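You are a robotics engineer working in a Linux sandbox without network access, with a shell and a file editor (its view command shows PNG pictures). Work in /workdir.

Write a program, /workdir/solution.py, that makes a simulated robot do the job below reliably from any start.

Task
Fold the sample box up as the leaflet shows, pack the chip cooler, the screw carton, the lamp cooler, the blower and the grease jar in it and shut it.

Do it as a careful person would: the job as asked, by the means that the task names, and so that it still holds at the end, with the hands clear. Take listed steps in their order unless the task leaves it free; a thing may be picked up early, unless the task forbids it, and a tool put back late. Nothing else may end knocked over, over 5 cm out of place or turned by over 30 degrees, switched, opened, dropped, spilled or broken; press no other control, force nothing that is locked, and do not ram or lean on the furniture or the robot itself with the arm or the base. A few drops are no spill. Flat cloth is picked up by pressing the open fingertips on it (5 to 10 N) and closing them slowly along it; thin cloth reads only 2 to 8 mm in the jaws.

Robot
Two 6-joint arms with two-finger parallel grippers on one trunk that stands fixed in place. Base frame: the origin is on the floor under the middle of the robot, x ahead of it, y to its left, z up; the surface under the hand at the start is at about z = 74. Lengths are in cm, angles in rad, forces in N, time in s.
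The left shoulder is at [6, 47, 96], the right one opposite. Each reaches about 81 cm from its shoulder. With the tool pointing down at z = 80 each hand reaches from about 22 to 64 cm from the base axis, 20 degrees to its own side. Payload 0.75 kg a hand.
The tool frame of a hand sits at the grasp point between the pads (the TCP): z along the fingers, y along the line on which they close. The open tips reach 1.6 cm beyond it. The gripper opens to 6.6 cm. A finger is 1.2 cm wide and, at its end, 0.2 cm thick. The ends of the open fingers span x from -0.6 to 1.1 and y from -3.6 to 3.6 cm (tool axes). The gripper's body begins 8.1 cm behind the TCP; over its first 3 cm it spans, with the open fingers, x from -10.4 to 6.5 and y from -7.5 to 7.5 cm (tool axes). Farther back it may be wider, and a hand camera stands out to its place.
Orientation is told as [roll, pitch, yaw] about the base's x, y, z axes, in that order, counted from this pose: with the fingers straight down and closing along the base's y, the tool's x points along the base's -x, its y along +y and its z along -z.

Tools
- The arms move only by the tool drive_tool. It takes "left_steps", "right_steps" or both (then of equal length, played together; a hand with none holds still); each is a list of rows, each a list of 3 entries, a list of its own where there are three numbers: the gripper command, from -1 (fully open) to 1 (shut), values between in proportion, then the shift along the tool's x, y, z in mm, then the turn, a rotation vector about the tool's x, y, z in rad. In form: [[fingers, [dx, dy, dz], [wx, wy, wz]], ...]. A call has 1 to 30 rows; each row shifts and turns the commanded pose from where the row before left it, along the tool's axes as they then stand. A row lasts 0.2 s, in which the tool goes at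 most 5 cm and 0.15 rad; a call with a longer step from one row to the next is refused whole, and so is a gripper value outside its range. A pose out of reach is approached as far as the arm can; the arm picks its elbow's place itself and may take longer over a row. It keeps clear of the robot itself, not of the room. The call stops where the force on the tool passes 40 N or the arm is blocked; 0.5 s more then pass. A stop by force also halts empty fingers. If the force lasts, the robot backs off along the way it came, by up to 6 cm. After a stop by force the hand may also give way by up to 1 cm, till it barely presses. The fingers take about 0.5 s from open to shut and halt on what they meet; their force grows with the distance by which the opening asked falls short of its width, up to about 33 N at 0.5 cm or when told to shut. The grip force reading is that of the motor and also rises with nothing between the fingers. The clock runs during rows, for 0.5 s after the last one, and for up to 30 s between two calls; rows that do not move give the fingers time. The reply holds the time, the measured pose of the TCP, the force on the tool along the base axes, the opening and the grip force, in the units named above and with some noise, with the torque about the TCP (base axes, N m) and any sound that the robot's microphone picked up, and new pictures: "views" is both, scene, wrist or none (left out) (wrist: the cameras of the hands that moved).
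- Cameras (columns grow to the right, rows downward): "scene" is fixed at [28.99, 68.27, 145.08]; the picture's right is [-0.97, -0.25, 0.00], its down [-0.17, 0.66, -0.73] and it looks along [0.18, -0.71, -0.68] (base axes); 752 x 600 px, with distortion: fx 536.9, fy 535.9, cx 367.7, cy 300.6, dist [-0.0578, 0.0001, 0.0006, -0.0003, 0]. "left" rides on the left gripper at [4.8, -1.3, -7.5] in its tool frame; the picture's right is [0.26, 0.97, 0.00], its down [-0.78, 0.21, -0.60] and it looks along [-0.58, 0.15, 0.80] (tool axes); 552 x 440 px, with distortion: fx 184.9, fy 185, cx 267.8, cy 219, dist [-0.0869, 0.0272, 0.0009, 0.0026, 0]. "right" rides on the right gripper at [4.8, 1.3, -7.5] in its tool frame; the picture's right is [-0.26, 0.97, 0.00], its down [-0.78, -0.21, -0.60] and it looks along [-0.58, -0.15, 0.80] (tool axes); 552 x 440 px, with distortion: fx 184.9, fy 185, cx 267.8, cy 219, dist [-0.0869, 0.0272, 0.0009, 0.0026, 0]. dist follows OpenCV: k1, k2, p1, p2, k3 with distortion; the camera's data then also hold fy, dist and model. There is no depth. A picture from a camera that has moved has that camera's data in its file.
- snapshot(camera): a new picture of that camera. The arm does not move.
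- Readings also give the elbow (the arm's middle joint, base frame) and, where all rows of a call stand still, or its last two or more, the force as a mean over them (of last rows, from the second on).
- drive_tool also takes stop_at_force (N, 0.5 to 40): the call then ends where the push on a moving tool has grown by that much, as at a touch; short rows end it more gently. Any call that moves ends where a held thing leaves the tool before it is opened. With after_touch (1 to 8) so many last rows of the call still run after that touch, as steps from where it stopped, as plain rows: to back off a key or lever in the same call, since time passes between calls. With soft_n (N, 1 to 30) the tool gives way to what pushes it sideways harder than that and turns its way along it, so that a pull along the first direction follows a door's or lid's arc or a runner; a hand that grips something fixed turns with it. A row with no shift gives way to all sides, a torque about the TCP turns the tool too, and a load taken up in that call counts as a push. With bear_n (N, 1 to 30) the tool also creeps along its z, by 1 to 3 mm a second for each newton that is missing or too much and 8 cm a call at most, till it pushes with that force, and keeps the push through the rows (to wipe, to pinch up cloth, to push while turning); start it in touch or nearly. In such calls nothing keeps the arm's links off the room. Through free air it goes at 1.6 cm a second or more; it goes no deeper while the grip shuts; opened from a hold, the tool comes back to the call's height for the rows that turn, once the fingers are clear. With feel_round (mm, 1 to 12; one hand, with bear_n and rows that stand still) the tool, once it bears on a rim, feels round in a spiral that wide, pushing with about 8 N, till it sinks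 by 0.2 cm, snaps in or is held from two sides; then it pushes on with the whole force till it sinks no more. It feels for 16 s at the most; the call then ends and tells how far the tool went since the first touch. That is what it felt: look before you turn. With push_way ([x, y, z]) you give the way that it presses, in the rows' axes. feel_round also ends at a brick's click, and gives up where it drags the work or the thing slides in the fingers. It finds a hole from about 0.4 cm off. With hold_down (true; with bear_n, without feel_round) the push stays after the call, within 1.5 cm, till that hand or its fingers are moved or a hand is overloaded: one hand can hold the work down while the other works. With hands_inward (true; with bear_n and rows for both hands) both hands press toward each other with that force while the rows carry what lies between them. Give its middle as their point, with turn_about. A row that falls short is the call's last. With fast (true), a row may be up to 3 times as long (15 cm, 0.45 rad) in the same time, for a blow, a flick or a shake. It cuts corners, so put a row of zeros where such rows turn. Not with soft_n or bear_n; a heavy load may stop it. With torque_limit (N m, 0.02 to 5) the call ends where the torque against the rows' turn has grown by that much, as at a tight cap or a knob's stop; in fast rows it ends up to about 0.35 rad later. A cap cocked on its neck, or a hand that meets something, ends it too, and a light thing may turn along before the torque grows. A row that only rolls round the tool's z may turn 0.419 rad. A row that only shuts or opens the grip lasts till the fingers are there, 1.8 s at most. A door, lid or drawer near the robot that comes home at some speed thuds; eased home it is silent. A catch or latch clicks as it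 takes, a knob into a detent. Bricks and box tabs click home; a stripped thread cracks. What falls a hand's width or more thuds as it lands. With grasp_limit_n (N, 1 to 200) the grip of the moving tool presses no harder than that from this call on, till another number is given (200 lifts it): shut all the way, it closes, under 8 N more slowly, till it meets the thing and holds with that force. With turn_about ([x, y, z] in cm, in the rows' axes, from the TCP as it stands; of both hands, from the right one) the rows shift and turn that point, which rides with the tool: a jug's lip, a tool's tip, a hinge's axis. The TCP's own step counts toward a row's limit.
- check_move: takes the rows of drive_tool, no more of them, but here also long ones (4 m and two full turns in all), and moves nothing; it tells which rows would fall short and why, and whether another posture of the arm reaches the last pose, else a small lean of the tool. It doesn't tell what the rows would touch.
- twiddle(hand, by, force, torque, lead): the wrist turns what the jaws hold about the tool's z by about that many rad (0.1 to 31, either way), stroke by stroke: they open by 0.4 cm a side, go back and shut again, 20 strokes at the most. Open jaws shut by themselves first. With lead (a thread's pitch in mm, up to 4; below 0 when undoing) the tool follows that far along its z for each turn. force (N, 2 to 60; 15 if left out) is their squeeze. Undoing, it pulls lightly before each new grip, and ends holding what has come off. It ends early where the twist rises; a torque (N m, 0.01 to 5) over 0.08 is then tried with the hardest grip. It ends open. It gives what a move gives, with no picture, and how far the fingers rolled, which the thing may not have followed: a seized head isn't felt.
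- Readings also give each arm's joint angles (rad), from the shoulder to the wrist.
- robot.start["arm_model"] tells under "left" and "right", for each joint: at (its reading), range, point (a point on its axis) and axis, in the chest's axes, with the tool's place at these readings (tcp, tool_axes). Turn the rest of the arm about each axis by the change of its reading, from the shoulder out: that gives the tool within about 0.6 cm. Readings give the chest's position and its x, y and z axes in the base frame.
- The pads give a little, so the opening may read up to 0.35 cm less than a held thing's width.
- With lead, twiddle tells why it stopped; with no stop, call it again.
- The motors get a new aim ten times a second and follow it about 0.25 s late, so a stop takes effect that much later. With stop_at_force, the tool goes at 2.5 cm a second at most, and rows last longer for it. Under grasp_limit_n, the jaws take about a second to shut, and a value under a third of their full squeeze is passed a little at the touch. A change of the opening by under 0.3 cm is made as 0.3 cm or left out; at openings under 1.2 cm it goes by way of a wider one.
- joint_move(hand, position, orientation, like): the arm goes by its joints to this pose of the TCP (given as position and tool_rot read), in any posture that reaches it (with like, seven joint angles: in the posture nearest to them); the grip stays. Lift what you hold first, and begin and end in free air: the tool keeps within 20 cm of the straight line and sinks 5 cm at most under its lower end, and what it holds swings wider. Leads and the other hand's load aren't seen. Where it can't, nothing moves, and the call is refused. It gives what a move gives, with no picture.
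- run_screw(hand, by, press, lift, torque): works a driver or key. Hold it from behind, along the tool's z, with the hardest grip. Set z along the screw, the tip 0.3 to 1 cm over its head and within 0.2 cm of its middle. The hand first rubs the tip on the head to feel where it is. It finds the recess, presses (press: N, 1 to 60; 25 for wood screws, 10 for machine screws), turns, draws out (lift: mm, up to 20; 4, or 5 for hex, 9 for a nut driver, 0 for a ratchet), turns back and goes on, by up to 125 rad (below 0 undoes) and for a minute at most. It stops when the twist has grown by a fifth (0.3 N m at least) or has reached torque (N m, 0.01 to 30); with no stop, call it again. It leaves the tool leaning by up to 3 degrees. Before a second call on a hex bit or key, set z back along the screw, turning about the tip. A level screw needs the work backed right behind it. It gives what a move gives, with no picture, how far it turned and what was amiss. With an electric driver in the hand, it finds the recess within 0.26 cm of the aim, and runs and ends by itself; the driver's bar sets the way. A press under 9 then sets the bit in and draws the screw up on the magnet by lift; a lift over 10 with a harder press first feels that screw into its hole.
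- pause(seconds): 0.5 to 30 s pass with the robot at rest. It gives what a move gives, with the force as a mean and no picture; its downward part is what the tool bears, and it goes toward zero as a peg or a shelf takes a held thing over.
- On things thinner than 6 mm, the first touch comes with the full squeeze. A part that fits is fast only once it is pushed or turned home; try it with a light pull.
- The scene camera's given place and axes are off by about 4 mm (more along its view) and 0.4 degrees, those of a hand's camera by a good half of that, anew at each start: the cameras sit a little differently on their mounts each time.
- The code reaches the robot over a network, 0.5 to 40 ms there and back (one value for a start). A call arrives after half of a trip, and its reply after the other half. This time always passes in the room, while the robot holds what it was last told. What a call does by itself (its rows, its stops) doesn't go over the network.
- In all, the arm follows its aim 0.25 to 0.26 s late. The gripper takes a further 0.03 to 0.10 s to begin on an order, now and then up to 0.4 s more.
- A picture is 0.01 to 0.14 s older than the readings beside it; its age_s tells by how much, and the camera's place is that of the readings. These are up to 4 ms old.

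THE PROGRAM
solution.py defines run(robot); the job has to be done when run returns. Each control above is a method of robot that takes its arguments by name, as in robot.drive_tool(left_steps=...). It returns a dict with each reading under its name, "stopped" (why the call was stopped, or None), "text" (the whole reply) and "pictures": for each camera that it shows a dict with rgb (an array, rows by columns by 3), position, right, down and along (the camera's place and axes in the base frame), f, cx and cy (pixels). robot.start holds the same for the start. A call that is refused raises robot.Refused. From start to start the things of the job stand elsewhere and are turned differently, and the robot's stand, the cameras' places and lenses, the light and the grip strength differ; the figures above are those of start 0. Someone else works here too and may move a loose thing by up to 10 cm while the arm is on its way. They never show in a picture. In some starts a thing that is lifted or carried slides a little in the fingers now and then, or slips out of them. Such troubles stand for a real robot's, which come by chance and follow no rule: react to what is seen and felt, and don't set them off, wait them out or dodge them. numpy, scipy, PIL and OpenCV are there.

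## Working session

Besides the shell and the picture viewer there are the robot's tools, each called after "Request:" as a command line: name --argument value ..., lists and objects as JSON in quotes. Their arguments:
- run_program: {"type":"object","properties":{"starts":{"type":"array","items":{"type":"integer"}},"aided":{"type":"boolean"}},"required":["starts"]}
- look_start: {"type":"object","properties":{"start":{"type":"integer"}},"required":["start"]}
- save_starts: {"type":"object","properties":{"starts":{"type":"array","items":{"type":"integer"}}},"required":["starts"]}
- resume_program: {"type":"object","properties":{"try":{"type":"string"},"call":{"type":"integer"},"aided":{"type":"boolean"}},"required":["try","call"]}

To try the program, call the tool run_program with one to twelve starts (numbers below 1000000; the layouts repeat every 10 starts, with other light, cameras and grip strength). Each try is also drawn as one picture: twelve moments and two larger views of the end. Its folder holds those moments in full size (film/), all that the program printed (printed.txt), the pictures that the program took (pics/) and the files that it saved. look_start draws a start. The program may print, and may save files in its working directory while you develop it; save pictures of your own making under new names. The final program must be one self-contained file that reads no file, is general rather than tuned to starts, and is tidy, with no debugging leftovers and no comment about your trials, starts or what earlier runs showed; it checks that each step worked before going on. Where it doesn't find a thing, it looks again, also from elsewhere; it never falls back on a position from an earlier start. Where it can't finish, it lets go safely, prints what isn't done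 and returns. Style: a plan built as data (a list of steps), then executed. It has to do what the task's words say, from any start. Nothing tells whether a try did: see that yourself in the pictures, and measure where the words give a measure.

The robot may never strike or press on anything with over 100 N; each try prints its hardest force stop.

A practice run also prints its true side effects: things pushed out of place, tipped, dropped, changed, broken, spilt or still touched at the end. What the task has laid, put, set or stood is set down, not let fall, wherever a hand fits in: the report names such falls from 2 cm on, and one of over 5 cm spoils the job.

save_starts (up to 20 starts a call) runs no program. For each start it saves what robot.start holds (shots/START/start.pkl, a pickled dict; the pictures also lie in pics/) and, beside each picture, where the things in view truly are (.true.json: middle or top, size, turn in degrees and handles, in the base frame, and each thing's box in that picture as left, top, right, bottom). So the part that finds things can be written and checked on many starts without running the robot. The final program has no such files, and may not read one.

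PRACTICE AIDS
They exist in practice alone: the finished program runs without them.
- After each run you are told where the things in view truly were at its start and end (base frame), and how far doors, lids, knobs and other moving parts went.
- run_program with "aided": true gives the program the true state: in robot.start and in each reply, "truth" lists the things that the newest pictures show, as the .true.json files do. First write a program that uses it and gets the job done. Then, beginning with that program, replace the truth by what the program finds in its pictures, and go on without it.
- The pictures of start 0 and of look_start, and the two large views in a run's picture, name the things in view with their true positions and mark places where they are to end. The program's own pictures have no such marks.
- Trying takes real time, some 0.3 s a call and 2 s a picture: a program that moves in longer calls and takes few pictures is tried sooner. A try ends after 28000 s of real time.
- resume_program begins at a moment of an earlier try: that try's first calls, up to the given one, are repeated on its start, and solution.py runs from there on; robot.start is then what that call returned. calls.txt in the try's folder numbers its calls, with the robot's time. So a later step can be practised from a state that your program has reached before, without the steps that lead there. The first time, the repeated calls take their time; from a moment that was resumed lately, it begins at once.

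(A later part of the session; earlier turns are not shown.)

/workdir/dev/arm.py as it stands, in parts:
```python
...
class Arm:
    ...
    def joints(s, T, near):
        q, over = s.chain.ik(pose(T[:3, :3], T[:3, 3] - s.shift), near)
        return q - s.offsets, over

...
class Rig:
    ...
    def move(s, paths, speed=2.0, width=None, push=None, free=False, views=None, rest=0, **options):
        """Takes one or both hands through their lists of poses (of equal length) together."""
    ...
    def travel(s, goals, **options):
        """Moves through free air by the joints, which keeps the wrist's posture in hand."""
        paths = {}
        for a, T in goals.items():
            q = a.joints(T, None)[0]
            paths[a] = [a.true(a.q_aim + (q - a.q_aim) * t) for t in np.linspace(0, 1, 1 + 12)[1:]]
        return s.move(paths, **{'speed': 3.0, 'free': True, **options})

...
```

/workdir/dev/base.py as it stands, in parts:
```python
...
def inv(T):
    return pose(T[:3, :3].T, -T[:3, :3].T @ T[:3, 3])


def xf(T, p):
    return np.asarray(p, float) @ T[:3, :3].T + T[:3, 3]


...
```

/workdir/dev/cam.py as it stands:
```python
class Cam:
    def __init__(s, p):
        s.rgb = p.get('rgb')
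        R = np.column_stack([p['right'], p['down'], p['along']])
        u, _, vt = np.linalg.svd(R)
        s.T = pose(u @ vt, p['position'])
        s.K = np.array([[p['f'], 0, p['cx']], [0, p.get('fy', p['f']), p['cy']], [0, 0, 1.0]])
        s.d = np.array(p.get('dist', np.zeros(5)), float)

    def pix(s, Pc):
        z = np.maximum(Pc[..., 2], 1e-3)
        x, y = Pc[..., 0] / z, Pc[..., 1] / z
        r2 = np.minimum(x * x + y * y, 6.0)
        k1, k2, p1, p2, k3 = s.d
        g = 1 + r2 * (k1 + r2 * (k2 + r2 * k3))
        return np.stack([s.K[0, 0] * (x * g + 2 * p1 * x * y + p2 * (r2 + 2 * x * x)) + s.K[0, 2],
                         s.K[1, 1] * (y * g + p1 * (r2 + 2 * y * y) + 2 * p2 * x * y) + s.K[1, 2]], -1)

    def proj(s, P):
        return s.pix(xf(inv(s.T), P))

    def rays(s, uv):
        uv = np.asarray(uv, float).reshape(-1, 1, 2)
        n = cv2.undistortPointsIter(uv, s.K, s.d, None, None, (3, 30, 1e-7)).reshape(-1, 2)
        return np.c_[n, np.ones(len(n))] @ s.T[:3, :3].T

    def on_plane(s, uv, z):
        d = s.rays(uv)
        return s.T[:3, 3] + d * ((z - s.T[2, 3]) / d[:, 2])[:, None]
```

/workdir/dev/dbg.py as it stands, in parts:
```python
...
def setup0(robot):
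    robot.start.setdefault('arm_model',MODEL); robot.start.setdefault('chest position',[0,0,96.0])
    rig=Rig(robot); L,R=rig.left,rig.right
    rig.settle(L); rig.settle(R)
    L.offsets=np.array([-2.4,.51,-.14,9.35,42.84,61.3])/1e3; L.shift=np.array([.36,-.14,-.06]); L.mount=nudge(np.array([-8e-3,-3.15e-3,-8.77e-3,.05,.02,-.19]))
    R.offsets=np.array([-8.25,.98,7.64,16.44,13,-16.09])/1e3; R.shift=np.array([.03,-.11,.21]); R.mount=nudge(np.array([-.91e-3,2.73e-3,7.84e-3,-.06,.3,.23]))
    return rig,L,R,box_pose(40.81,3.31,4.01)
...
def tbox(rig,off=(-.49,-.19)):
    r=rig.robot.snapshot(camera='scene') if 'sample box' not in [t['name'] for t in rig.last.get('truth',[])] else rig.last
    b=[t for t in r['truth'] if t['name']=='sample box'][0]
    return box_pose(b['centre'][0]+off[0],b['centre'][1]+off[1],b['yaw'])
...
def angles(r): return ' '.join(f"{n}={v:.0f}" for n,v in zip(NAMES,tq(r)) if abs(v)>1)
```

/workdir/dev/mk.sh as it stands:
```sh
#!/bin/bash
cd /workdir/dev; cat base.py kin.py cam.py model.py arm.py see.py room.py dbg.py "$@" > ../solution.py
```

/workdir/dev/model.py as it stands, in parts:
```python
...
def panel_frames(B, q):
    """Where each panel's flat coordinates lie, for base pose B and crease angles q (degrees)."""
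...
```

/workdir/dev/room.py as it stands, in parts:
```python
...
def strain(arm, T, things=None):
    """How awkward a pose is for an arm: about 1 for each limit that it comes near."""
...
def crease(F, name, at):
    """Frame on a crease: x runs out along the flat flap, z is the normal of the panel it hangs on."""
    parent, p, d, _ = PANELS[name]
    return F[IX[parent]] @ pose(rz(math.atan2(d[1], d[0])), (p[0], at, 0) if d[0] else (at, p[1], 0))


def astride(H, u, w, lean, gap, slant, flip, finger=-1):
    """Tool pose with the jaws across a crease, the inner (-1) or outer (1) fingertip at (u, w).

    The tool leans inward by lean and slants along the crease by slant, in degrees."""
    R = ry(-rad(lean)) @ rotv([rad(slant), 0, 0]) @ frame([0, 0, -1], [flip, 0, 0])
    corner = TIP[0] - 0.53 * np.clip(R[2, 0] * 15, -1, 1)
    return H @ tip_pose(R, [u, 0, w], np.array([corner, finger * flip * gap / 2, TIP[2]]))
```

```bash
cd /workdir/dev; cat see.py room.py dbg.py
```

```text
class View(Cam):
    """A picture with the maps that tell card from table, and the arm's joints when it was taken."""

    def __init__(s, p, arm=None):
        super().__init__(p)
        f = cv2.GaussianBlur(s.rgb.astype(np.float32), (0, 0), 0.7)
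        s.white, s.light = f.min(2), f.max(2)
        s.green = np.clip(((f[..., 1] - f[..., 0]) / (f[..., 1] + 10) - 0.12) / 0.12, 0, 1) * np.clip((f[..., 1] - 25) / 15, 0, 1)
        s.card = np.clip((s.white - 70) / 50, 0, 1) * (1 - s.green) - s.green
        s.arm, s.given = arm, s.T.copy()
        if arm:
            s.q, s.gap, s.seat = arm.q.copy(), arm.gap, inv(arm.read) @ s.given

    def sees(s, P):
        Pc = xf(inv(s.T), P)
        uv = s.pix(Pc)
        inside = np.all((uv > 4) & (uv < np.array(s.white.shape[::-1]) - 5), -1)
        return uv, inside & (Pc[..., 2] > 1.5) & (np.hypot(Pc[..., 0], Pc[..., 1]) < 2.2 * Pc[..., 2])

    def normals(s, P, along, out):
        """Pixels of edge points, and the edge's outward normal in the picture."""
        uv = s.proj(P)
        t = s.proj(P + 0.02 * along) - uv
        n = np.c_[t[:, 1], -t[:, 0]] / (np.linalg.norm(t, axis=1)[:, None] + 1e-9)
        return uv, n * np.sign(np.sum(n * (s.proj(P + 0.02 * out) - uv), 1))[:, None]


def sample(img, uv):
    return map_coordinates(img, [uv[..., 1], uv[..., 0]], order=1, mode='nearest')


def find_steps(img, uv, n, reach, gate=None):
    """Strongest fall of brightness along each normal: its pixel and its height."""
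    t = np.arange(-reach - 1, reach + 1.1, 0.5)
    S = uv[:, None] + t[None, :, None] * n[:, None]
    v = sample(img, S)
    fall = v[:, :-4] - v[:, 4:]
    worth = fall if gate is None else fall * sample(gate, S[:, 2:-2] + 2.5 * n[:, None])
    k, i = np.clip(worth.argmax(1), 1, fall.shape[1] - 2), np.arange(len(uv))
    a, b, c = fall[i, k - 1], fall[i, k], fall[i, k + 1]
    off = t[2:-2][k] + 0.5 * np.clip((c - a) / (2 * (2 * b - a - c) + 1e-6), -1, 1)
    return uv + off[:, None] * n, worth[i, k]


CUT = EDGES[EDGES[:, 5] < 0]
FLAT = np.c_[CUT[:, 1:3], np.full(len(CUT), CARD / 2)]
FLAT_OUT = np.c_[CUT[:, 3:5], np.zeros(len(CUT))]
FLAT_ALONG = np.cross([0, 0, 1.0], FLAT_OUT)


def blank_score(view, B, band):
    """How well a flat blank at B has card inside its outline and table outside."""
    total = 0
    for sign in (1, -1):
        uv, ok = view.sees(xf(B, FLAT - sign * band * FLAT_OUT))
        uv = np.rint(uv[ok]).astype(int)
        total += sign * view.card[uv[:, 1], uv[:, 0]].sum()
    return total


def find_blank(view):
    """The flat blank's place, searched for over the whole table."""
    best = []
    for yaw in range(-60, 61, 5):
        best += [(blank_score(view, box_pose(x, y, yaw), 1.5), x, y, yaw) for x in range(30, 62, 2) for y in range(-20, 26, 2)]
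    p = np.array(max(best)[1:], float)
    steps = np.array(list(np.ndindex(5, 5, 5))) - 2.0
    for size in (0.6, 0.25):
        p = max(p + steps * size * [1, 1, 2.5], key=lambda c: blank_score(view, box_pose(*c), 1.5 * size))
    return p


def sight_blank(view, B, turn):
    """The camera's pose against the flat blank and the weight of that measurement, or None."""
    start, pivot = view.T.copy(), pose(np.eye(3), -view.seat[:3, :3].T @ view.seat[:3, 3] if view.arm else [0, 0, 0])
    steps = np.array(list(np.ndindex(7, 7, 7))) / 3 - 1
    for size in (turn, turn / 3):
        T = view.T
        trials = [T @ pivot @ pose(rotv(w * size), [0, 0, 0]) @ inv(pivot) for w in steps]
        view.T = max(trials, key=lambda C: blank_score(view, T @ inv(C) @ B, 0.3 + 8 * size))
    P, along, out = xf(B, FLAT), FLAT_ALONG @ B[:3, :3].T, FLAT_OUT @ B[:3, :3].T
    for reach in (12, 8, 5, 3, 2):
        uv, n = view.normals(P, along, out)
        hit, height = find_steps(view.white, uv, n, reach, view.green)
        ok, T = (height > 30) & view.sees(P)[1], view.T
        if ok.sum() < 45:
            return None

        def residuals(x):
            miss = np.sum((view.pix(xf(inv(T @ nudge(x)), P[ok])) - hit[ok]) * n[ok], 1)
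            return np.r_[miss, unnudge(inv(start) @ T @ nudge(x)) * [10, 10, 10, 0.5, 0.5, 0.5]]
        fit = least_squares(residuals, np.zeros(6), loss='cauchy', f_scale=max(0.5, reach / 5))
        view.T = T @ nudge(fit.x)
    if np.median(np.abs(fit.fun)) > 0.4:
        return None
    spread = np.linalg.inv(fit.jac.T @ fit.jac) + np.diag([0.001] * 3 + [0.03] * 3) ** 2
    return inv(B) @ view.T, np.linalg.cholesky(np.linalg.inv(spread)).T


def finger_outline(gap):
    """Points on the fingertips' outline as a hand's camera sees it, and the way it runs (tool frame)."""
    P, along = [], []
    for side in (1, -1):
        a, b = np.array([-0.154, side * gap / 2, 1.6]), np.array([0.906, side * gap / 2, 1.6])
        for p, q in [(a + [-0.3, 0, -1.6], a), (a, b), (b, b + [0.2, side * 1.1, -1.6])]:
            P += [p + (q - p) * t for t in np.linspace(0.2, 0.8, 5)]
            along += [side * (q - p)] * 5
    return np.array(P), np.array(along)


def sight_fingers(views):
    """Where the open fingertips' outline lies in a hand's pictures: points, pixels and normals."""
    view, P, along = views[0], *finger_outline(OPEN)
    light = np.percentile([v.light for v in views], 75, axis=0)
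    shift = np.zeros(3)
    for reach in (8, 5, 3, 2):
        def pixels(x, Q=P):
            return view.pix(xf(inv(view.seat), Q) - x)
        uv = pixels(shift)
        t = pixels(shift, P + 0.01 * along) - uv
        n = np.c_[-t[:, 1], t[:, 0]] / np.linalg.norm(t, axis=1)[:, None]
        hit, height = find_steps(light, uv, n, reach)
        ok = height > 20
        shift = least_squares(lambda x: np.r_[np.sum((pixels(x) - hit) * n, 1)[ok], x], shift, loss='soft_l1', f_scale=0.5).x
    return P[ok], hit[ok], n[ok]


def calibrate(arms, sights, fingers, place):
    """Fits the blank's place and each arm's joint offsets, shift and camera mount to all sightings."""
    prior = np.array([0.015, 0.015, 0.015, 0.05, 0.05, 0.08, 0.4, 0.4, 0.15, 0.005, 0.005, 0.005, 0.25, 0.25, 0.35])

    def apply(x):
        for a, p in zip(arms, x[3:].reshape(-1, 15) * prior):
            a.offsets, a.shift, a.mount = p[:6], p[6:9], nudge(p[9:])
        return box_pose(*(place + x[:3]))

    def residuals(x):
        B, out = apply(x), [x[3:]]
        for view, C, weight in sights:
            if view.arm:
                out.append(weight @ unnudge(inv(B @ C) @ view.arm.true(view.q) @ view.seat @ view.arm.mount))
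            else:
                out.append(unnudge(inv(view.given) @ B @ C) / [0.007, 0.007, 0.007, 0.4, 0.4, 0.7])
        for view, (P, hit, n) in fingers:
            out.append(np.sum((view.pix(xf(inv(view.seat @ view.arm.mount), P)) - hit) * n, 1) / 0.8)
        return np.concatenate(out)
    x = least_squares(residuals, np.zeros(3 + 15 * len(arms)), diff_step=None, x_scale=1.0).x
    x = least_squares(residuals, x, loss='soft_l1', f_scale=2.0).x
    apply(x)
    return place + x[:3]
STAND_X, STAND_Z = 18.3, 83.3


def hand_boxes(side):
    """The hand behind its fingers as boxes in the tool frame: rail, camera, drive housing, wrist."""
    return np.array([[[-2.5, -7.5, -9.5], [2.0, 7.5, -7.0]],
                     [[2.0, -1.4 * side - 1, -9.0], [6.4, -1.4 * side + 1, -6.8]],
                     [[-11.5, -2.3, -12.5], [-2.0, 2.3, -8.5]],
                     [[-3.0, -3.2, -22.0], [3.0, 3.2, -9.5]]])


def hand_points(side):
    return np.array([lo + (hi - lo) * np.array(k) / 2 for lo, hi in hand_boxes(side) for k in np.ndindex(3, 3, 3)])


def body_gap(T, side, P):
    """How far points stay from the hand's body."""
    Q = xf(inv(T), P)[:, None]
    lo, hi = hand_boxes(side).transpose(1, 0, 2)
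    return np.linalg.norm(np.maximum(np.maximum(lo - Q, Q - hi), 0), axis=2).min()


def finger_gap(T, gap, P):
    """About how far points stay from the fingers; below zero they are inside one."""
    x, y, z = xf(inv(T), P).T
    back = 1.6 - z
    return np.max([-back, back - 9, gap / 2 - np.abs(y), 0.94 * (np.abs(y) - gap / 2 - np.minimum(0.2 + 0.36 * back, 2.4)),
                   0.96 * (np.abs(x - 0.38) - np.minimum(0.53 + 0.3 * back, 2.5))], 0).min()


def panel_points(pitch=1.0):
    out = [np.c_[EDGES[:, :3]]]
    for i, P in enumerate(OUTLINES):
        G = np.stack(np.meshgrid(*[np.arange(a + pitch / 2, b, pitch) for a, b in zip(P.min(0), P.max(0))]), -1).reshape(-1, 2)
        G = G[within(P, G)]
        out.append(np.c_[np.full(len(G), i), G])
    return np.vstack(out)


SKIN = panel_points()


def skin(F, without=()):
    """Points all over the box for panel frames F, leaving out the named panels."""
    S = SKIN[~np.isin(SKIN[:, 0], [IX[n] for n in without])]
    M = F[S[:, 0].astype(int)]
    return M[:, :3, 0] * S[:, 1:2] + M[:, :3, 1] * S[:, 2:3] + M[:, :3, 3]


def short_of(value, wanted, unit=1.0):
    return max(0.0, (wanted - value) / unit) ** 2


def strain(arm, T, things=None):
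    """How awkward a pose is for an arm: about 1 for each limit that it comes near."""
    q, over = arm.joints(T, None)
    P = xf(T, hand_points(arm.side))
    cost = short_of(-over, 9, 3) + short_of(q[4], 0.4, 0.15) + short_of(1.9, q[4], 0.15) + short_of(1.1, q[1], 0.07)
    cost += short_of(2.7, abs(q[5]), 0.2) + short_of(1.6, abs(q[3]), 0.6) + short_of(P[:, 2].min() - TABLE, 2.5, 1)
    cost += short_of(np.maximum(P[:, 0] - STAND_X, P[:, 2] - STAND_Z).min(), 3, 1)
    if things is not None:
        cost += short_of(body_gap(T, arm.side, things), 2, 1)
    return cost


def crease(F, name, at):
    """Frame on a crease: x runs out along the flat flap, z is the normal of the panel it hangs on."""
    parent, p, d, _ = PANELS[name]
    return F[IX[parent]] @ pose(rz(math.atan2(d[1], d[0])), (p[0], at, 0) if d[0] else (at, p[1], 0))


def astride(H, u, w, lean, gap, slant, flip, finger=-1):
    """Tool pose with the jaws across a crease, the inner (-1) or outer (1) fingertip at (u, w).

    The tool leans inward by lean and slants along the crease by slant, in degrees."""
    R = ry(-rad(lean)) @ rotv([rad(slant), 0, 0]) @ frame([0, 0, -1], [flip, 0, 0])
    corner = TIP[0] - 0.53 * np.clip(R[2, 0] * 15, -1, 1)
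    return H @ tip_pose(R, [u, 0, w], np.array([corner, finger * flip * gap / 2, TIP[2]]))
import pickle
LOG=[]
def truth(r,keys=None):
    t={x['name'].replace('sample box ','').replace(' ','_'):x for x in r.get('truth',[])}
    b=t.get('sample_box')
    s=(f"box{b['centre']} yaw{b['yaw']} tilt{b['tilt']} " if b else '')+' '.join(f"{k}={v['now']:.0f}" for k,v in t.items() if 'now' in v and (abs(v['now'])>.6 or (keys and k in keys)))
    return s
def rep(rig,tag,a=None):
    r=rig.last; s=f"{tag} t={r['time_s']} "
    for a in ([a] if a else rig.arms.values()):
        s+=f"{a.hand[0]}:err{np.round(a.now[:3,3]-a.aim[:3,3],2)} F{np.round(a.force)} w{a.gap} "
    print(s,truth(r),r['stopped'] or '',rig.sounds or ''); rig.sounds=[]
    LOG.append((tag,r,{h:(a.now,a.aim) for h,a in rig.arms.items()}))
def save(): pickle.dump(LOG,open('log.pkl','wb'))
MODEL={'left': {'at': [0.99955, 0.79378, 0.0, 0.53826, 0.00192, 1.82684, 0.99763], 'range': [[-3.05433, 3.05433], [-1.81514, 1.22173], [0.0, 0.0], [0.03491, 3.10669], [-3.05433, 3.05433], [-1.8326, 2.19911], [-3.05433, 3.05433]], 'point': [[6.0, 47.0, -4.81], [6.0, 47.0, 0.0], [6.0, 47.0, 0.0], [19.82, 25.49, 16.79], [30.33, 9.15, 21.52], [35.58, 0.97, 23.89], [35.47, 1.12, 13.41]], 'axis': [[0.0, 0.0, -1.0], [0.8412, 0.5407, 0.0], [0.0, 0.0, 0.0], [0.8412, 0.5407, 0.0], [-0.5253, 0.8174, -0.2365], [0.8415, 0.5403, -0.0018], [0.0109, -0.0135, 0.9998]], 'slides': [False, False, False, False, False, False, False], 'tcp': [35.37, 1.24, 3.91], 'tool_axes': [[-0.9999, 0.0015, 0.0101], [0.0017, 0.9999, 0.0135], [-0.0101, 0.0135, -0.9999]]}, 'right': {'at': [0.27786, -0.18937, 0.0, 1.8319, -0.00087, 1.50849, 0.27821], 'range': [[-3.05433, 3.05433], [-1.81514, 1.22173], [0.0, 0.0], [0.03491, 3.10669], [-3.05433, 3.05433], [-1.8326, 2.19911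], [-3.05433, 3.05433]], 'point': [[6.0, -47.0, -4.8], [6.0, -47.0, 0.0], [6.0, -47.0, 0.0], [6.19, -46.95, 30.58], [25.38, -41.47, 29.15], [34.97, -38.74, 28.44], [34.88, -38.77, 17.96]], 'axis': [[0.0, 0.0, 1.0], [-0.2742, 0.9617, 0.0], [0.0, 0.0, 0.0], [-0.2742, 0.9617, 0.0], [0.9592, 0.2735, -0.0715], [-0.2743, 0.9616, -0.0008], [-0.0087, -0.0033, -1.0]], 'slides': [False, False, False, False, False, False, False], 'tcp': [34.8, -38.81, 8.47], 'tool_axes': [[-1.0, 0.0011, 0.0079], [0.0011, 1.0, -0.0033], [-0.0079, -0.0033, -1.0]]}}
def setup0(robot):
    robot.start.setdefault('arm_model',MODEL); robot.start.setdefault('chest position',[0,0,96.0])
    rig=Rig(robot); L,R=rig.left,rig.right
    rig.settle(L); rig.settle(R)
    L.offsets=np.array([-2.4,.51,-.14,9.35,42.84,61.3])/1e3; L.shift=np.array([.36,-.14,-.06]); L.mount=nudge(np.array([-8e-3,-3.15e-3,-8.77e-3,.05,.02,-.19]))
    R.offsets=np.array([-8.25,.98,7.64,16.44,13,-16.09])/1e3; R.shift=np.array([.03,-.11,.21]); R.mount=nudge(np.array([-.91e-3,2.73e-3,7.84e-3,-.06,.3,.23]))
    return rig,L,R,box_pose(40.81,3.31,4.01)
def tips(a,B):
    T=inv(B)@a.now
    return ' '.join(str(np.round(min((xf(T,[x,s*a.gap/2,1.6]) for x in(-.15,.9)),key=lambda p:p[2]),2)) for s in(-1,1))
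def tbox(rig,off=(-.49,-.19)):
    r=rig.robot.snapshot(camera='scene') if 'sample box' not in [t['name'] for t in rig.last.get('truth',[])] else rig.last
    b=[t for t in r['truth'] if t['name']=='sample box'][0]
    return box_pose(b['centre'][0]+off[0],b['centre'][1]+off[1],b['yaw'])
def poke(a,p,tilt,roll=0):
    az=math.degrees(math.atan2(*(np.array(p)-a.chain.S)[1::-1]))
    return tip_pose(frame(lean(az,tilt),lean(az+90+roll,90)),p)
def park(rig,*arms): rig.travel({a:tip_pose(frame(lean(0,0),[0,1,0]),[36,40*a.side,95]) for a in arms})
def up(rig,arms,h=6,**k): return rig.move({a:pose(a.aim[:3,:3],a.aim[:3,3]+[0,0,h]) for a in arms},push={a:[0,0,0] for a in arms},**k)
TN={'near':'left side','far':'right side','near_front':'left front ear','far_front':'right front ear','near_back':'left back ear','far_back':'right back ear','front':'front wall','rim':'wall top','inner':'inner wall','back':'back wall','lid':'lid','near_wing':'left lid wing','far_wing':'right lid wing','tuck':'lid flap'}
TQ=np.zeros(15)
def tq(r):
    for t in r.get('truth',[]):
        for k,v in TN.items():
            if t['name']=='sample box '+v: TQ[IX[k]]=t['now']
    return TQ
def angles(r): return ' '.join(f"{n}={v:.0f}" for n,v in zip(NAMES,tq(r)) if abs(v)>1)
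```

Request:
resume_program --try "021_start0" --call 87 --aided true

```text
start 0: the program ran to its end; ended at 183 s after 25 calls; force stops 2, the hardest at 40 N; side effects: none; picture: runs/022_start0/film.png
truly, at the start (base frame, cm): sample box middle [41.3, 3.5, 74.1], turned 4.0 degrees; chip cooler middle [34.8, -24.4, 75.2], turned -83.0 degrees; sample box inside top [41.3, 3.7, 74.3], turned 4.0 degrees; screw carton middle [39.9, -33.1, 75.1], turned -101.0 degrees; lamp cooler middle [47.6, -24.3, 75.2], turned -84.0 degrees; blower middle [55.8, -20.5, 75.0], turned -103.0 degrees; grease jar middle [53.2, -37.1, 75.4], turned -64.0 degrees; sample box left side middle [28.6, 2.6, 74.1], turned to 0.0 degrees (shut 90.0, open 0.0); sample box front wall middle [42.1, -7.7, 74.1], turned to -0.0 degrees (shut 90.0, open 0.0); sample box left front ear middle [29.4, -8.6, 74.1], turned to -0.0 degrees (shut 90.0, open 0.0); sample box back wall middle [40.6, 14.7, 74.1], turned to -0.0 degrees (shut 90.0, open 0.0); sample box left back ear middle [27.9, 13.8, 74.1], turned to 0.0 degrees (shut 90.0, open 0.0); sample box wall top middle [42.3, -10.6, 74.1], turned to -0.0 degrees (shut 90.0, open 0.0); sample box inner wall middle [42.5, -13.4, 74.1], turned to -0.0 degrees (shut 90.0, open 0.0); sample box right side middle [54.0, 4.4, 74.1], turned to 0.0 degrees (shut 90.0, open 0.0); sample box right front ear middle [54.8, -6.9, 74.1], turned to -0.0 degrees (shut 90.0, open 0.0)
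truly, at the end (base frame, cm): sample box middle [42.2, -1.7, 74.2], turned 4.0 degrees; chip cooler middle [34.8, -24.5, 75.2], turned -86.0 degrees; sample box inside top [42.2, -1.5, 74.3], turned 4.0 degrees; screw carton middle [39.9, -33.1, 75.1], turned -101.0 degrees; lamp cooler middle [47.6, -24.3, 75.2], turned -84.0 degrees; blower middle [55.8, -20.5, 75.0], turned -103.0 degrees; grease jar middle [53.2, -37.1, 75.4], turned -64.0 degrees; sample box right lid wing middle [52.1, 21.4, 74.2], turned to 0.0 degrees (shut 90.0, open 0.0); sample box right back ear middle [54.0, 10.4, 74.2], turned to 0.0 degrees (shut 90.0, open 0.0); sample box lid middle [40.5, 20.2, 74.1], turned to 0.0 degrees (shut 90.0, open 0.0); sample box lid flap middle [39.8, 28.8, 76.2], turned to 76.5 degrees (shut 90.0, open 0.0); sample box back wall middle [41.3, 9.5, 74.2], turned to -0.0 degrees (shut 90.0, open 0.0); sample box right side middle [54.9, -0.7, 74.2], turned to 0.1 degrees (shut 90.0, open 0.0); sample box left lid wing middle [28.8, 19.6, 74.2], turned to 0.2 degrees (shut 90.0, open 0.0); sample box leaflet middle [76.8, 0.7, 87.3], turned -92.0 degrees; sample box left back ear middle [28.7, 8.5, 74.2], turned to 0.0 degrees (shut 90.0, open 0.0)
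truly, parts that move: sample box left side turns from 90 (shut) to 0 (open) degrees: 0 at the start, 0 to 1.2 on the way, 1.1 at the end; sample box front wall turns from 90 (shut) to 0 (open) degrees: -0 at the start, -0 to -0 on the way, -0 at the end; sample box left front ear turns from 90 (shut) to 0 (open) degrees: -0 at the start, -0 to -0 on the way, -0 at the end; sample box back wall turns from 90 (shut) to 0 (open) degrees: -0 at the start, -0.1 to 0.8 on the way, -0 at the end; sample box left back ear turns from 90 (shut) to 0 (open) degrees: 0 at the start, 0 to 0 on the way, 0 at the end; sample box wall top turns from 90 (shut) to 0 (open) degrees: -0 at the start, -0 to -0 on the way, -0 at the end; sample box inner wall turns from 90 (shut) to 0 (open) degrees: -0 at the start, -0 to -0 on the way, -0 at the end; sample box right side turns from 90 (shut) to 0 (open) degrees: 0 at the start, 0 to 0.1 on the way, 0.1 at the end
touch  [-4.11  0.08] [2.45 0.14] gap6.56 g0.1 F[-3.  2.  7.] near=1 tuck=66 
phi15  [-4.19  0.11] [2.06 1.67] gap6.44 g0.1 F[-12.  12.  21.] near=1 tuck=69 
phi28  [-4.22  0.13] [0.95 2.64] gap5.76 g0.0 F[-9. 17. 25.] near=1 tuck=87 
phi35  [-4.1   0.14] [-0.49  2.44] gap4.28 g0.1 F[-8. 19. 28.] near=1 tuck=110 
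phi38  [-4.08  0.19] [-0.43  2.78] gap4.48 g0.1 F[ 6. -6.  5.] near=1 tuck=109 stopped in row 3 (left hand): the force on the tool passed its limit at 40 N (the readings are from after the stop); the commanded pose is now the measured one
phi38  [-4.26  0.17] [-2.55  1.35] gap2.08 g0.1 F[-15.  23.  26.] near=1 tuck=114 
phi36  [-5.04  0.2 ] [-3.18  1.37] gap2.2 g0.0 F[ 8.  1. 11.] near=1 tuck=119 
phi30  [-5.02  0.29] [-3.81  0.89] gap1.36 g11.2 F[ 8. -1.  8.] near=1 tuck=146 
rest   [-4.5   8.85] [2.1  8.74] gap6.6 g0.2 F[-2. -0. -8.] near=1 tuck=77 
touch  [-1.63  0.83] [4.97 0.61] gap6.6 g0.1 F[-1.  1.  4.] near=1 tuck=77 
w      [-1.17  0.11] [ 3.23 -0.09] gap4.4 g4.7 F[15. -7.  3.] near=1 tuck=77 
phi2   [-0.71  0.11] [0.09 0.13] gap0.8 g0.4 F[11. -6.  7.] near=1 tuck=76 
rest   [-1.44  9.04] [5.12 9.16] gap6.56 g0.1 F[-2.  1. -7.] near=1 tuck=76
```

```bash
cd /workdir; ls runs/022_start0 runs/022_start0/pics; cat runs/022_start0/calls.txt | tail -30 | cut -c1-200; cat dev/mont.py
```

```text
runs/022_start0:
calls.txt
film
film.png
log.pkl
pics
printed.txt
solution.py

runs/022_start0/pics:
109_left.json
109_left.png
109_scene.json
109_scene.png
114_left.json
114_left.png
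123_left.json
123_left.png
123_scene.json
123_scene.png
126_left.json
126_left.png
126_scene.json
126_scene.png
129_left.json
129_left.png
136_left.json
136_left.png
136_scene.json
136_scene.png
83 124.6 s drive_tool
84 140.1 s pause
85 140.8 s drive_tool
86 141.8 s drive_tool
87 144.7 s drive_tool
88 145.5 s joint_move
89 146.2 s joint_move
90 147.3 s drive_tool
91 149.0 s drive_tool
92 150.1 s drive_tool
93 150.8 s drive_tool
94 152.8 s drive_tool
95 154.5 s drive_tool
96 155.8 s drive_tool
97 156.8 s drive_tool
98 158.1 s drive_tool
99 159.2 s drive_tool
100 160.5 s drive_tool
101 161.9 s drive_tool
102 163.4 s drive_tool
103 166.7 s drive_tool
104 172.2 s drive_tool
105 173.6 s drive_tool
106 174.7 s drive_tool
107 175.4 s drive_tool
108 176.9 s drive_tool
109 178.7 s drive_tool
110 179.4 s drive_tool
111 180.4 s drive_tool
112 182.9 s drive_tool
import sys,glob
from PIL import Image,ImageDraw
def mont(files,out,cols=3,w=552):
    ims=[Image.open(f).convert('RGB') for f in files]
    h=int(w*0.8)
    rows=(len(ims)+cols-1)//cols
    m=Image.new('RGB',(w*cols,h*rows))
    for j,(im,f) in enumerate(zip(ims,files)):
        im=im.resize((w,h),Image.LANCZOS); ImageDraw.Draw(im).text((4,4),f.split('/')[-1],fill=(255,255,0))
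        m.paste(im,((j%cols)*w,(j//cols)*h))
    m.save(out)
if __name__=='__main__':
    mont(sys.argv[4:],sys.argv[1],int(sys.argv[2]),int(sys.argv[3]))
```

View /workdir/runs/022_start0/film.png

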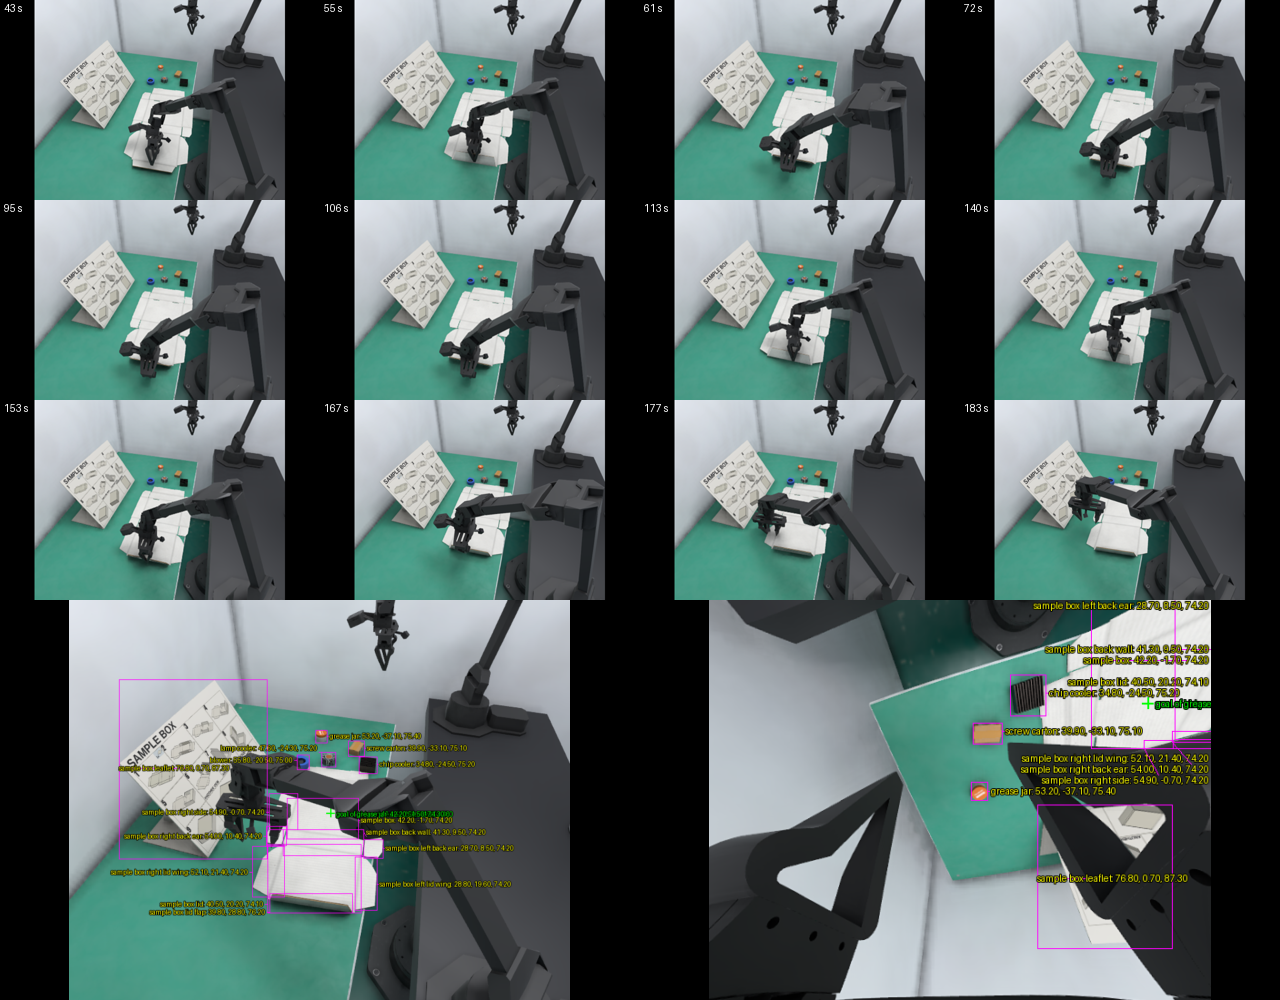

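```bash
cd /workdir; cat dev/e13.py; cut -c1-150 runs/021_start0/printed.txt | head -60; head -12 runs/021_start0/calls.txt
```

```text
def run(robot):
    rig,L,R,B=setup0(robot); a=L; a.width=a.gap
    def rp(t):
        T=inv(H)@a.now; i,o=[xf(T,[.38,s*flip*a.gap/2,1.6])[::2] for s in(-1,1)]
        print(f"{t:6s} {np.round(i,2)} {np.round(o,2)} gap{a.gap} g{rig.last[a.hand+'_grip_force']} F{np.round(a.force)}",angles(rig.last),rig.last['stopped'] or '')
    name,at,Lf,flip='tuck',0,4.3,1
    F=panel_frames(box_pose(40.81,3.01,4),np.zeros(15))
    H=crease(F,name,at); G=lambda u,w,phi,gap:astride(H,u,w,phi,gap,0,flip)
    u=-1.5
    rig.move({a:G(u,1.,-2.5,6.6)},free=True); rig.move({a:G(u,.14,-2.5,6.6)},speed=.4,views='wrist'); rp('touch')
    rig.move({a:G(u,.1,-2.5,6.6)},push={a:[0,0,-14]})
    rig.move({a:G(u,.1,-2.5,5.4)},width=0,grasp_limit_n=11,rest=3); rp('w')
    for phi in (10,20,30,40):
        rig.move({a:G(u,0.1,phi,a.gap-.3)},speed=.8); rp(f'phi{phi}')
    def release(u,phi):
        rig.move({a:G(u,0.3,phi,a.gap)},push={a:[0,0,0]})
        rig.move({a:G(u,0.5,phi,6.6)},width=6.6); rig.move({a:G(u,1.,0,6.6)},rest=5,views='both'); rp('rest')
    release(u,40)
    for phi,hold in ((0,0),(0,15),(20,0),(40,0),(40,15)):
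        u=-.2
        rig.move({a:G(u,.5,0,6.6)},free=True); rig.move({a:G(u,.1,0,6.6)},speed=.4);rig.move({a:G(u,.1,0,6.6)},push={a:[0,0,-10]})
        rig.move({a:[G(u,.1,0,g) for g in (5,4,3,2,1,.28)]},width=[5,4,3,2,1,0],grasp_limit_n=15,rest=3); rp('shut')
        if phi: rig.move({a:G(u,.1,phi,.28)},speed=.8,rest=2)
        if hold: rig.take(robot.pause(seconds=hold))
        rp('bent'); release(u,phi)
    save()
touch  [-1.45  0.11] [ 5.15 -0.16] gap6.6 g0.0 F[ 1. -1.  6.] tuck=28 
w      [-1.39  0.07] [ 3.64 -0.14] gap5.04 g4.2 F[-3.  1. 15.] tuck=28 
phi10  [-1.35  0.1 ] [2.59 0.75] gap4.0 g5.2 F[-6.  5. 16.] tuck=59 
phi20  [-1.29  0.13] [1.4  1.02] gap2.84 g0.0 F[-5.  9. 18.] tuck=84 
phi30  [-1.08  0.2 ] [-0.34  0.59] gap0.84 g4.3 F[-2. 10. 18.] tuck=118 
phi40  [-0.47  0.2 ] [-0.28  0.35] gap0.24 g11.4 F[ 7. -8.  4.] tuck=128 stopped in row 3 (left hand): the force on the tool passed its limit at 40 N 
rest   [-1.82  1.62] [4.78 1.48] gap6.6 g0.0 F[11. -4. -6.] tuck=68 
shut   [-1.18  0.12] [0.66 0.1 ] gap1.84 g1.1 F[-8.  4.  5.] tuck=63 
bent   [-1.18  0.12] [0.66 0.1 ] gap1.84 g1.1 F[-8.  4.  5.] tuck=63 
rest   [-0.5   1.62] [6.05 1.45] gap6.56 g0.0 F[10. -4. -8.] tuck=66 
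shut   [-1.18  0.11] [0.9  0.09] gap2.08 g1.1 F[-6.  3.  8.] tuck=74 
bent   [-0.37  0.12] [-0.13  0.12] gap0.24 g17.3 F[-5.  2. 12.] tuck=89 
rest   [-0.55  1.68] [6.05 1.52] gap6.6 g0.0 F[ 9. -3. -8.] tuck=66 
shut   [-1.04  0.1 ] [0.8  0.08] gap1.84 g1.2 F[-5.  4.  7.] tuck=68 
bent   [-0.56  0.12] [-0.33  0.19] gap0.24 g17.2 F[-10.   9.  11.] tuck=106 
rest   [-0.59  1.73] [6.01 1.6 ] gap6.6 g0.1 F[11. -4. -7.] tuck=66 
shut   [-0.96  0.09] [0.64 0.07] gap1.6 g0.8 F[-8.  4. 11.] tuck=73 
bent   [-0.76  0.13] [-0.22  0.54] gap0.68 g17.2 F[-8. 14. 20.] tuck=114 
rest   [-0.52  1.63] [6.08 1.47] gap6.6 g0.1 F[10. -5. -6.] tuck=66 
shut   [-1.11  0.09] [0.41 0.07] gap1.52 g1.6 F[-8.  2.  8.] tuck=76 
bent   [-0.85  0.13] [-0.63  0.3 ] gap0.28 g13.3 F[-3.  8. 20.] tuck=121 
rest   [-0.54  1.64] [6.06 1.51] gap6.6 g0.1 F[11. -5. -7.] near=1 tuck=66 
1 0.8 s joint_move
2 1.5 s joint_move
3 6.8 s drive_tool
4 8.1 s drive_tool
5 9.2 s drive_tool
6 10.0 s drive_tool
7 11.3 s drive_tool
8 12.9 s drive_tool
9 15.1 s drive_tool
10 16.2 s drive_tool
11 17.1 s drive_tool
12 18.1 s drive_tool
```

```bash
cd /workdir/dev; cat > e15.py <<'EOF'
def run(robot):
    rig,L,R,B=setup0(robot); a=L
    def rp(t):
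        T=inv(H)@a.now; i,o=[xf(T,[.38,s*flip*a.gap/2,1.6])[::2] for s in(-1,1)]
        print(f"{t:6s} {np.round(i,2)} {np.round(o,2)} gap{a.gap} g{rig.last[a.hand+'_grip_force']} F{np.round(a.force)}",angles(rig.last),(rig.last['stopped'] or '')[:30])
    for name,at,Lf,u,pre,dg,rate in (('tuck',0,4.3,-1.8,.3,.15,6),('near_wing',23,4.32,-1.8,.3,.15,3),('near',4,5.12,-1.1,.45,0,6)):
        F=panel_frames(tbox(rig),np.zeros(15)); H=crease(F,name,at)
        flip=min((1,-1),key=lambda f:strain(a,astride(H,u,.1,0,6.6,0,f))+.01*abs(a.joints(astride(H,u,.1,0,6.6,0,f),None)[0][5]))
        G=lambda u,w,phi,gap:astride(H,u,w,phi,gap,0,flip)
        rig.travel({a:G(u,8,-2.5,6.6)},width=6.6)
        rig.move({a:G(u,1.,-2.5,6.6)},free=True); rig.move({a:G(u,.14,-2.5,6.6)},speed=.4,views='wrist'); rp(name)
        rig.move({a:G(u,.1,-2.5,6.6)},push={a:[0,0,-18]})
        g=Lf-u-pre
        rig.move({a:G(u,.1,-2.5,Lf-u)},width=g,rest=1); rp('w')
        phis=np.arange(-2.5,31,rate)[1:]
        gs=[g-.31*int(dg*(p+2.5)/6/.3+.01) for p in phis]
        rig.move({a:[G(u,0.1,p,Lf-u-.2*(p/30)**2) for p in phis]},width=gs,speed=2); rp('phi'); phi=phis[-1]
        rig.move({a:G(u,0.3,phi,a.gap)},push={a:[0,0,0]})
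        rig.move({a:G(u,0.5,phi,6.6)},width=6.6); rig.move({a:[G(u,1.,0,6.6),G(u,8.,0,6.6)]},rest=2,views='both'); rp('rest')
EOF
./mk.sh e15.py
```

```text
(no output)
```

Request:
run_program --starts '[0]' --aided true

```text
start 0: the program ran to its end; ended at 47 s after 29 calls; force stops 0; side effects: none; picture: runs/023_start0/film.png
truly, at the start (base frame, cm): sample box middle [41.3, 3.5, 74.1], turned 4.0 degrees; chip cooler middle [34.8, -24.4, 75.2], turned -83.0 degrees; sample box inside top [41.3, 3.7, 74.3], turned 4.0 degrees; screw carton middle [39.9, -33.1, 75.1], turned -101.0 degrees; lamp cooler middle [47.6, -24.3, 75.2], turned -84.0 degrees; blower middle [55.8, -20.5, 75.0], turned -103.0 degrees; grease jar middle [53.2, -37.1, 75.4], turned -64.0 degrees; sample box left side middle [28.6, 2.6, 74.1], turned to 0.0 degrees (shut 90.0, open 0.0); sample box front wall middle [42.1, -7.7, 74.1], turned to -0.0 degrees (shut 90.0, open 0.0); sample box left front ear middle [29.4, -8.6, 74.1], turned to -0.0 degrees (shut 90.0, open 0.0); sample box back wall middle [40.6, 14.7, 74.1], turned to -0.0 degrees (shut 90.0, open 0.0); sample box left back ear middle [27.9, 13.8, 74.1], turned to 0.0 degrees (shut 90.0, open 0.0); sample box wall top middle [42.3, -10.6, 74.1], turned to -0.0 degrees (shut 90.0, open 0.0); sample box inner wall middle [42.5, -13.4, 74.1], turned to -0.0 degrees (shut 90.0, open 0.0); sample box right side middle [54.0, 4.4, 74.1], turned to 0.0 degrees (shut 90.0, open 0.0); sample box right front ear middle [54.8, -6.9, 74.1], turned to -0.0 degrees (shut 90.0, open 0.0)
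truly, at the end (base frame, cm): sample box middle [41.3, 3.4, 74.2], turned 4.0 degrees; chip cooler middle [34.8, -24.4, 75.2], turned -83.0 degrees; sample box inside top [41.3, 3.6, 74.3], turned 4.0 degrees; screw carton middle [39.9, -33.1, 75.1], turned -101.0 degrees; lamp cooler middle [47.6, -24.3, 75.2], turned -84.0 degrees; blower middle [55.8, -20.5, 75.0], turned -103.0 degrees; grease jar middle [53.2, -37.1, 75.4], turned -64.0 degrees; sample box left side middle [28.6, 2.5, 74.2], turned to 0.5 degrees (shut 90.0, open 0.0); sample box left back ear middle [27.9, 13.7, 74.2], turned to 0.0 degrees (shut 90.0, open 0.0); sample box back wall middle [40.5, 14.6, 74.2], turned to 0.0 degrees (shut 90.0, open 0.0); sample box left front ear middle [29.4, -8.7, 74.2], turned to 0.0 degrees (shut 90.0, open 0.0); sample box left lid wing middle [28.1, 24.8, 74.2], turned to 0.2 degrees (shut 90.0, open 0.0); sample box front wall middle [42.1, -7.8, 74.2], turned to 0.0 degrees (shut 90.0, open 0.0); sample box wall top middle [42.3, -10.7, 74.2], turned to 0.0 degrees (shut 90.0, open 0.0); sample box lid middle [39.8, 25.3, 74.2], turned to -0.0 degrees (shut 90.0, open 0.0); sample box inner wall middle [42.5, -13.5, 74.2], turned to 0.0 degrees (shut 90.0, open 0.0)
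truly, parts that move: sample box left side turns from 90 (shut) to 0 (open) degrees: 0 at the start, 0 to 0.5 on the way, 0.5 at the end; sample box front wall turns from 90 (shut) to 0 (open) degrees: -0 at the start, -0 to -0 on the way, 0 at the end; sample box left front ear turns from 90 (shut) to 0 (open) degrees: -0 at the start, -0 to -0 on the way, 0 at the end; sample box back wall turns from 90 (shut) to 0 (open) degrees: -0 at the start, -0.1 to -0 on the way, 0 at the end; sample box left back ear turns from 90 (shut) to 0 (open) degrees: 0 at the start, 0 to 0 on the way, 0 at the end; sample box wall top turns from 90 (shut) to 0 (open) degrees: -0 at the start, -0 to -0 on the way, 0 at the end; sample box inner wall turns from 90 (shut) to 0 (open) degrees: -0 at the start, -0 to -0 on the way, 0 at the end; sample box right side turns from 90 (shut) to 0 (open) degrees: 0 at the start, 0 to 0 on the way, 0 at the end
tuck   [-1.8   0.11] [ 4.79 -0.18] gap6.6 g0.1 F[-1. -1.  6.]  
w      [-1.68  0.09] [ 4.39 -0.15] gap6.08 g9.0 F[-6.  3. 18.]  
phi    [-1.44  0.12] [3.01 2.18] gap4.92 g0.0 F[-4. 16. 24.]  
rest   [-1.75  7.91] [4.81 7.92] gap6.56 g0.1 F[-2.  0. -9.]  
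near_wing [-1.69  0.11] [ 4.87 -0.19] gap6.56 g0.0 F[0. 2. 8.]  
w      [-1.54  0.09] [ 4.37 -0.18] gap5.92 g5.2 F[-5.  3. 20.]  
phi    [-1.54  0.13] [2.79 2.46] gap4.92 g0.0 F[-17.   1.  27.]  
rest   [-1.72  8.03] [4.84 8.01] gap6.56 g0.0 F[ 0.  1. -9.]  
near   [-0.95  0.18] [ 5.61 -0.13] gap6.56 g0.0 F[-0.  1.  7.]  
w      [-0.81  0.14] [ 5.06 -0.12] gap5.88 g2.8 F[-3.  7. 19.]  
phi    [-0.86  0.17] [4.17 2.32] gap5.48 g0.1 F[-20.   9.  27.]  
rest   [-1.21  8.14] [5.35 8.11] gap6.56 g0.0 F[-1.  2. -7.]
```

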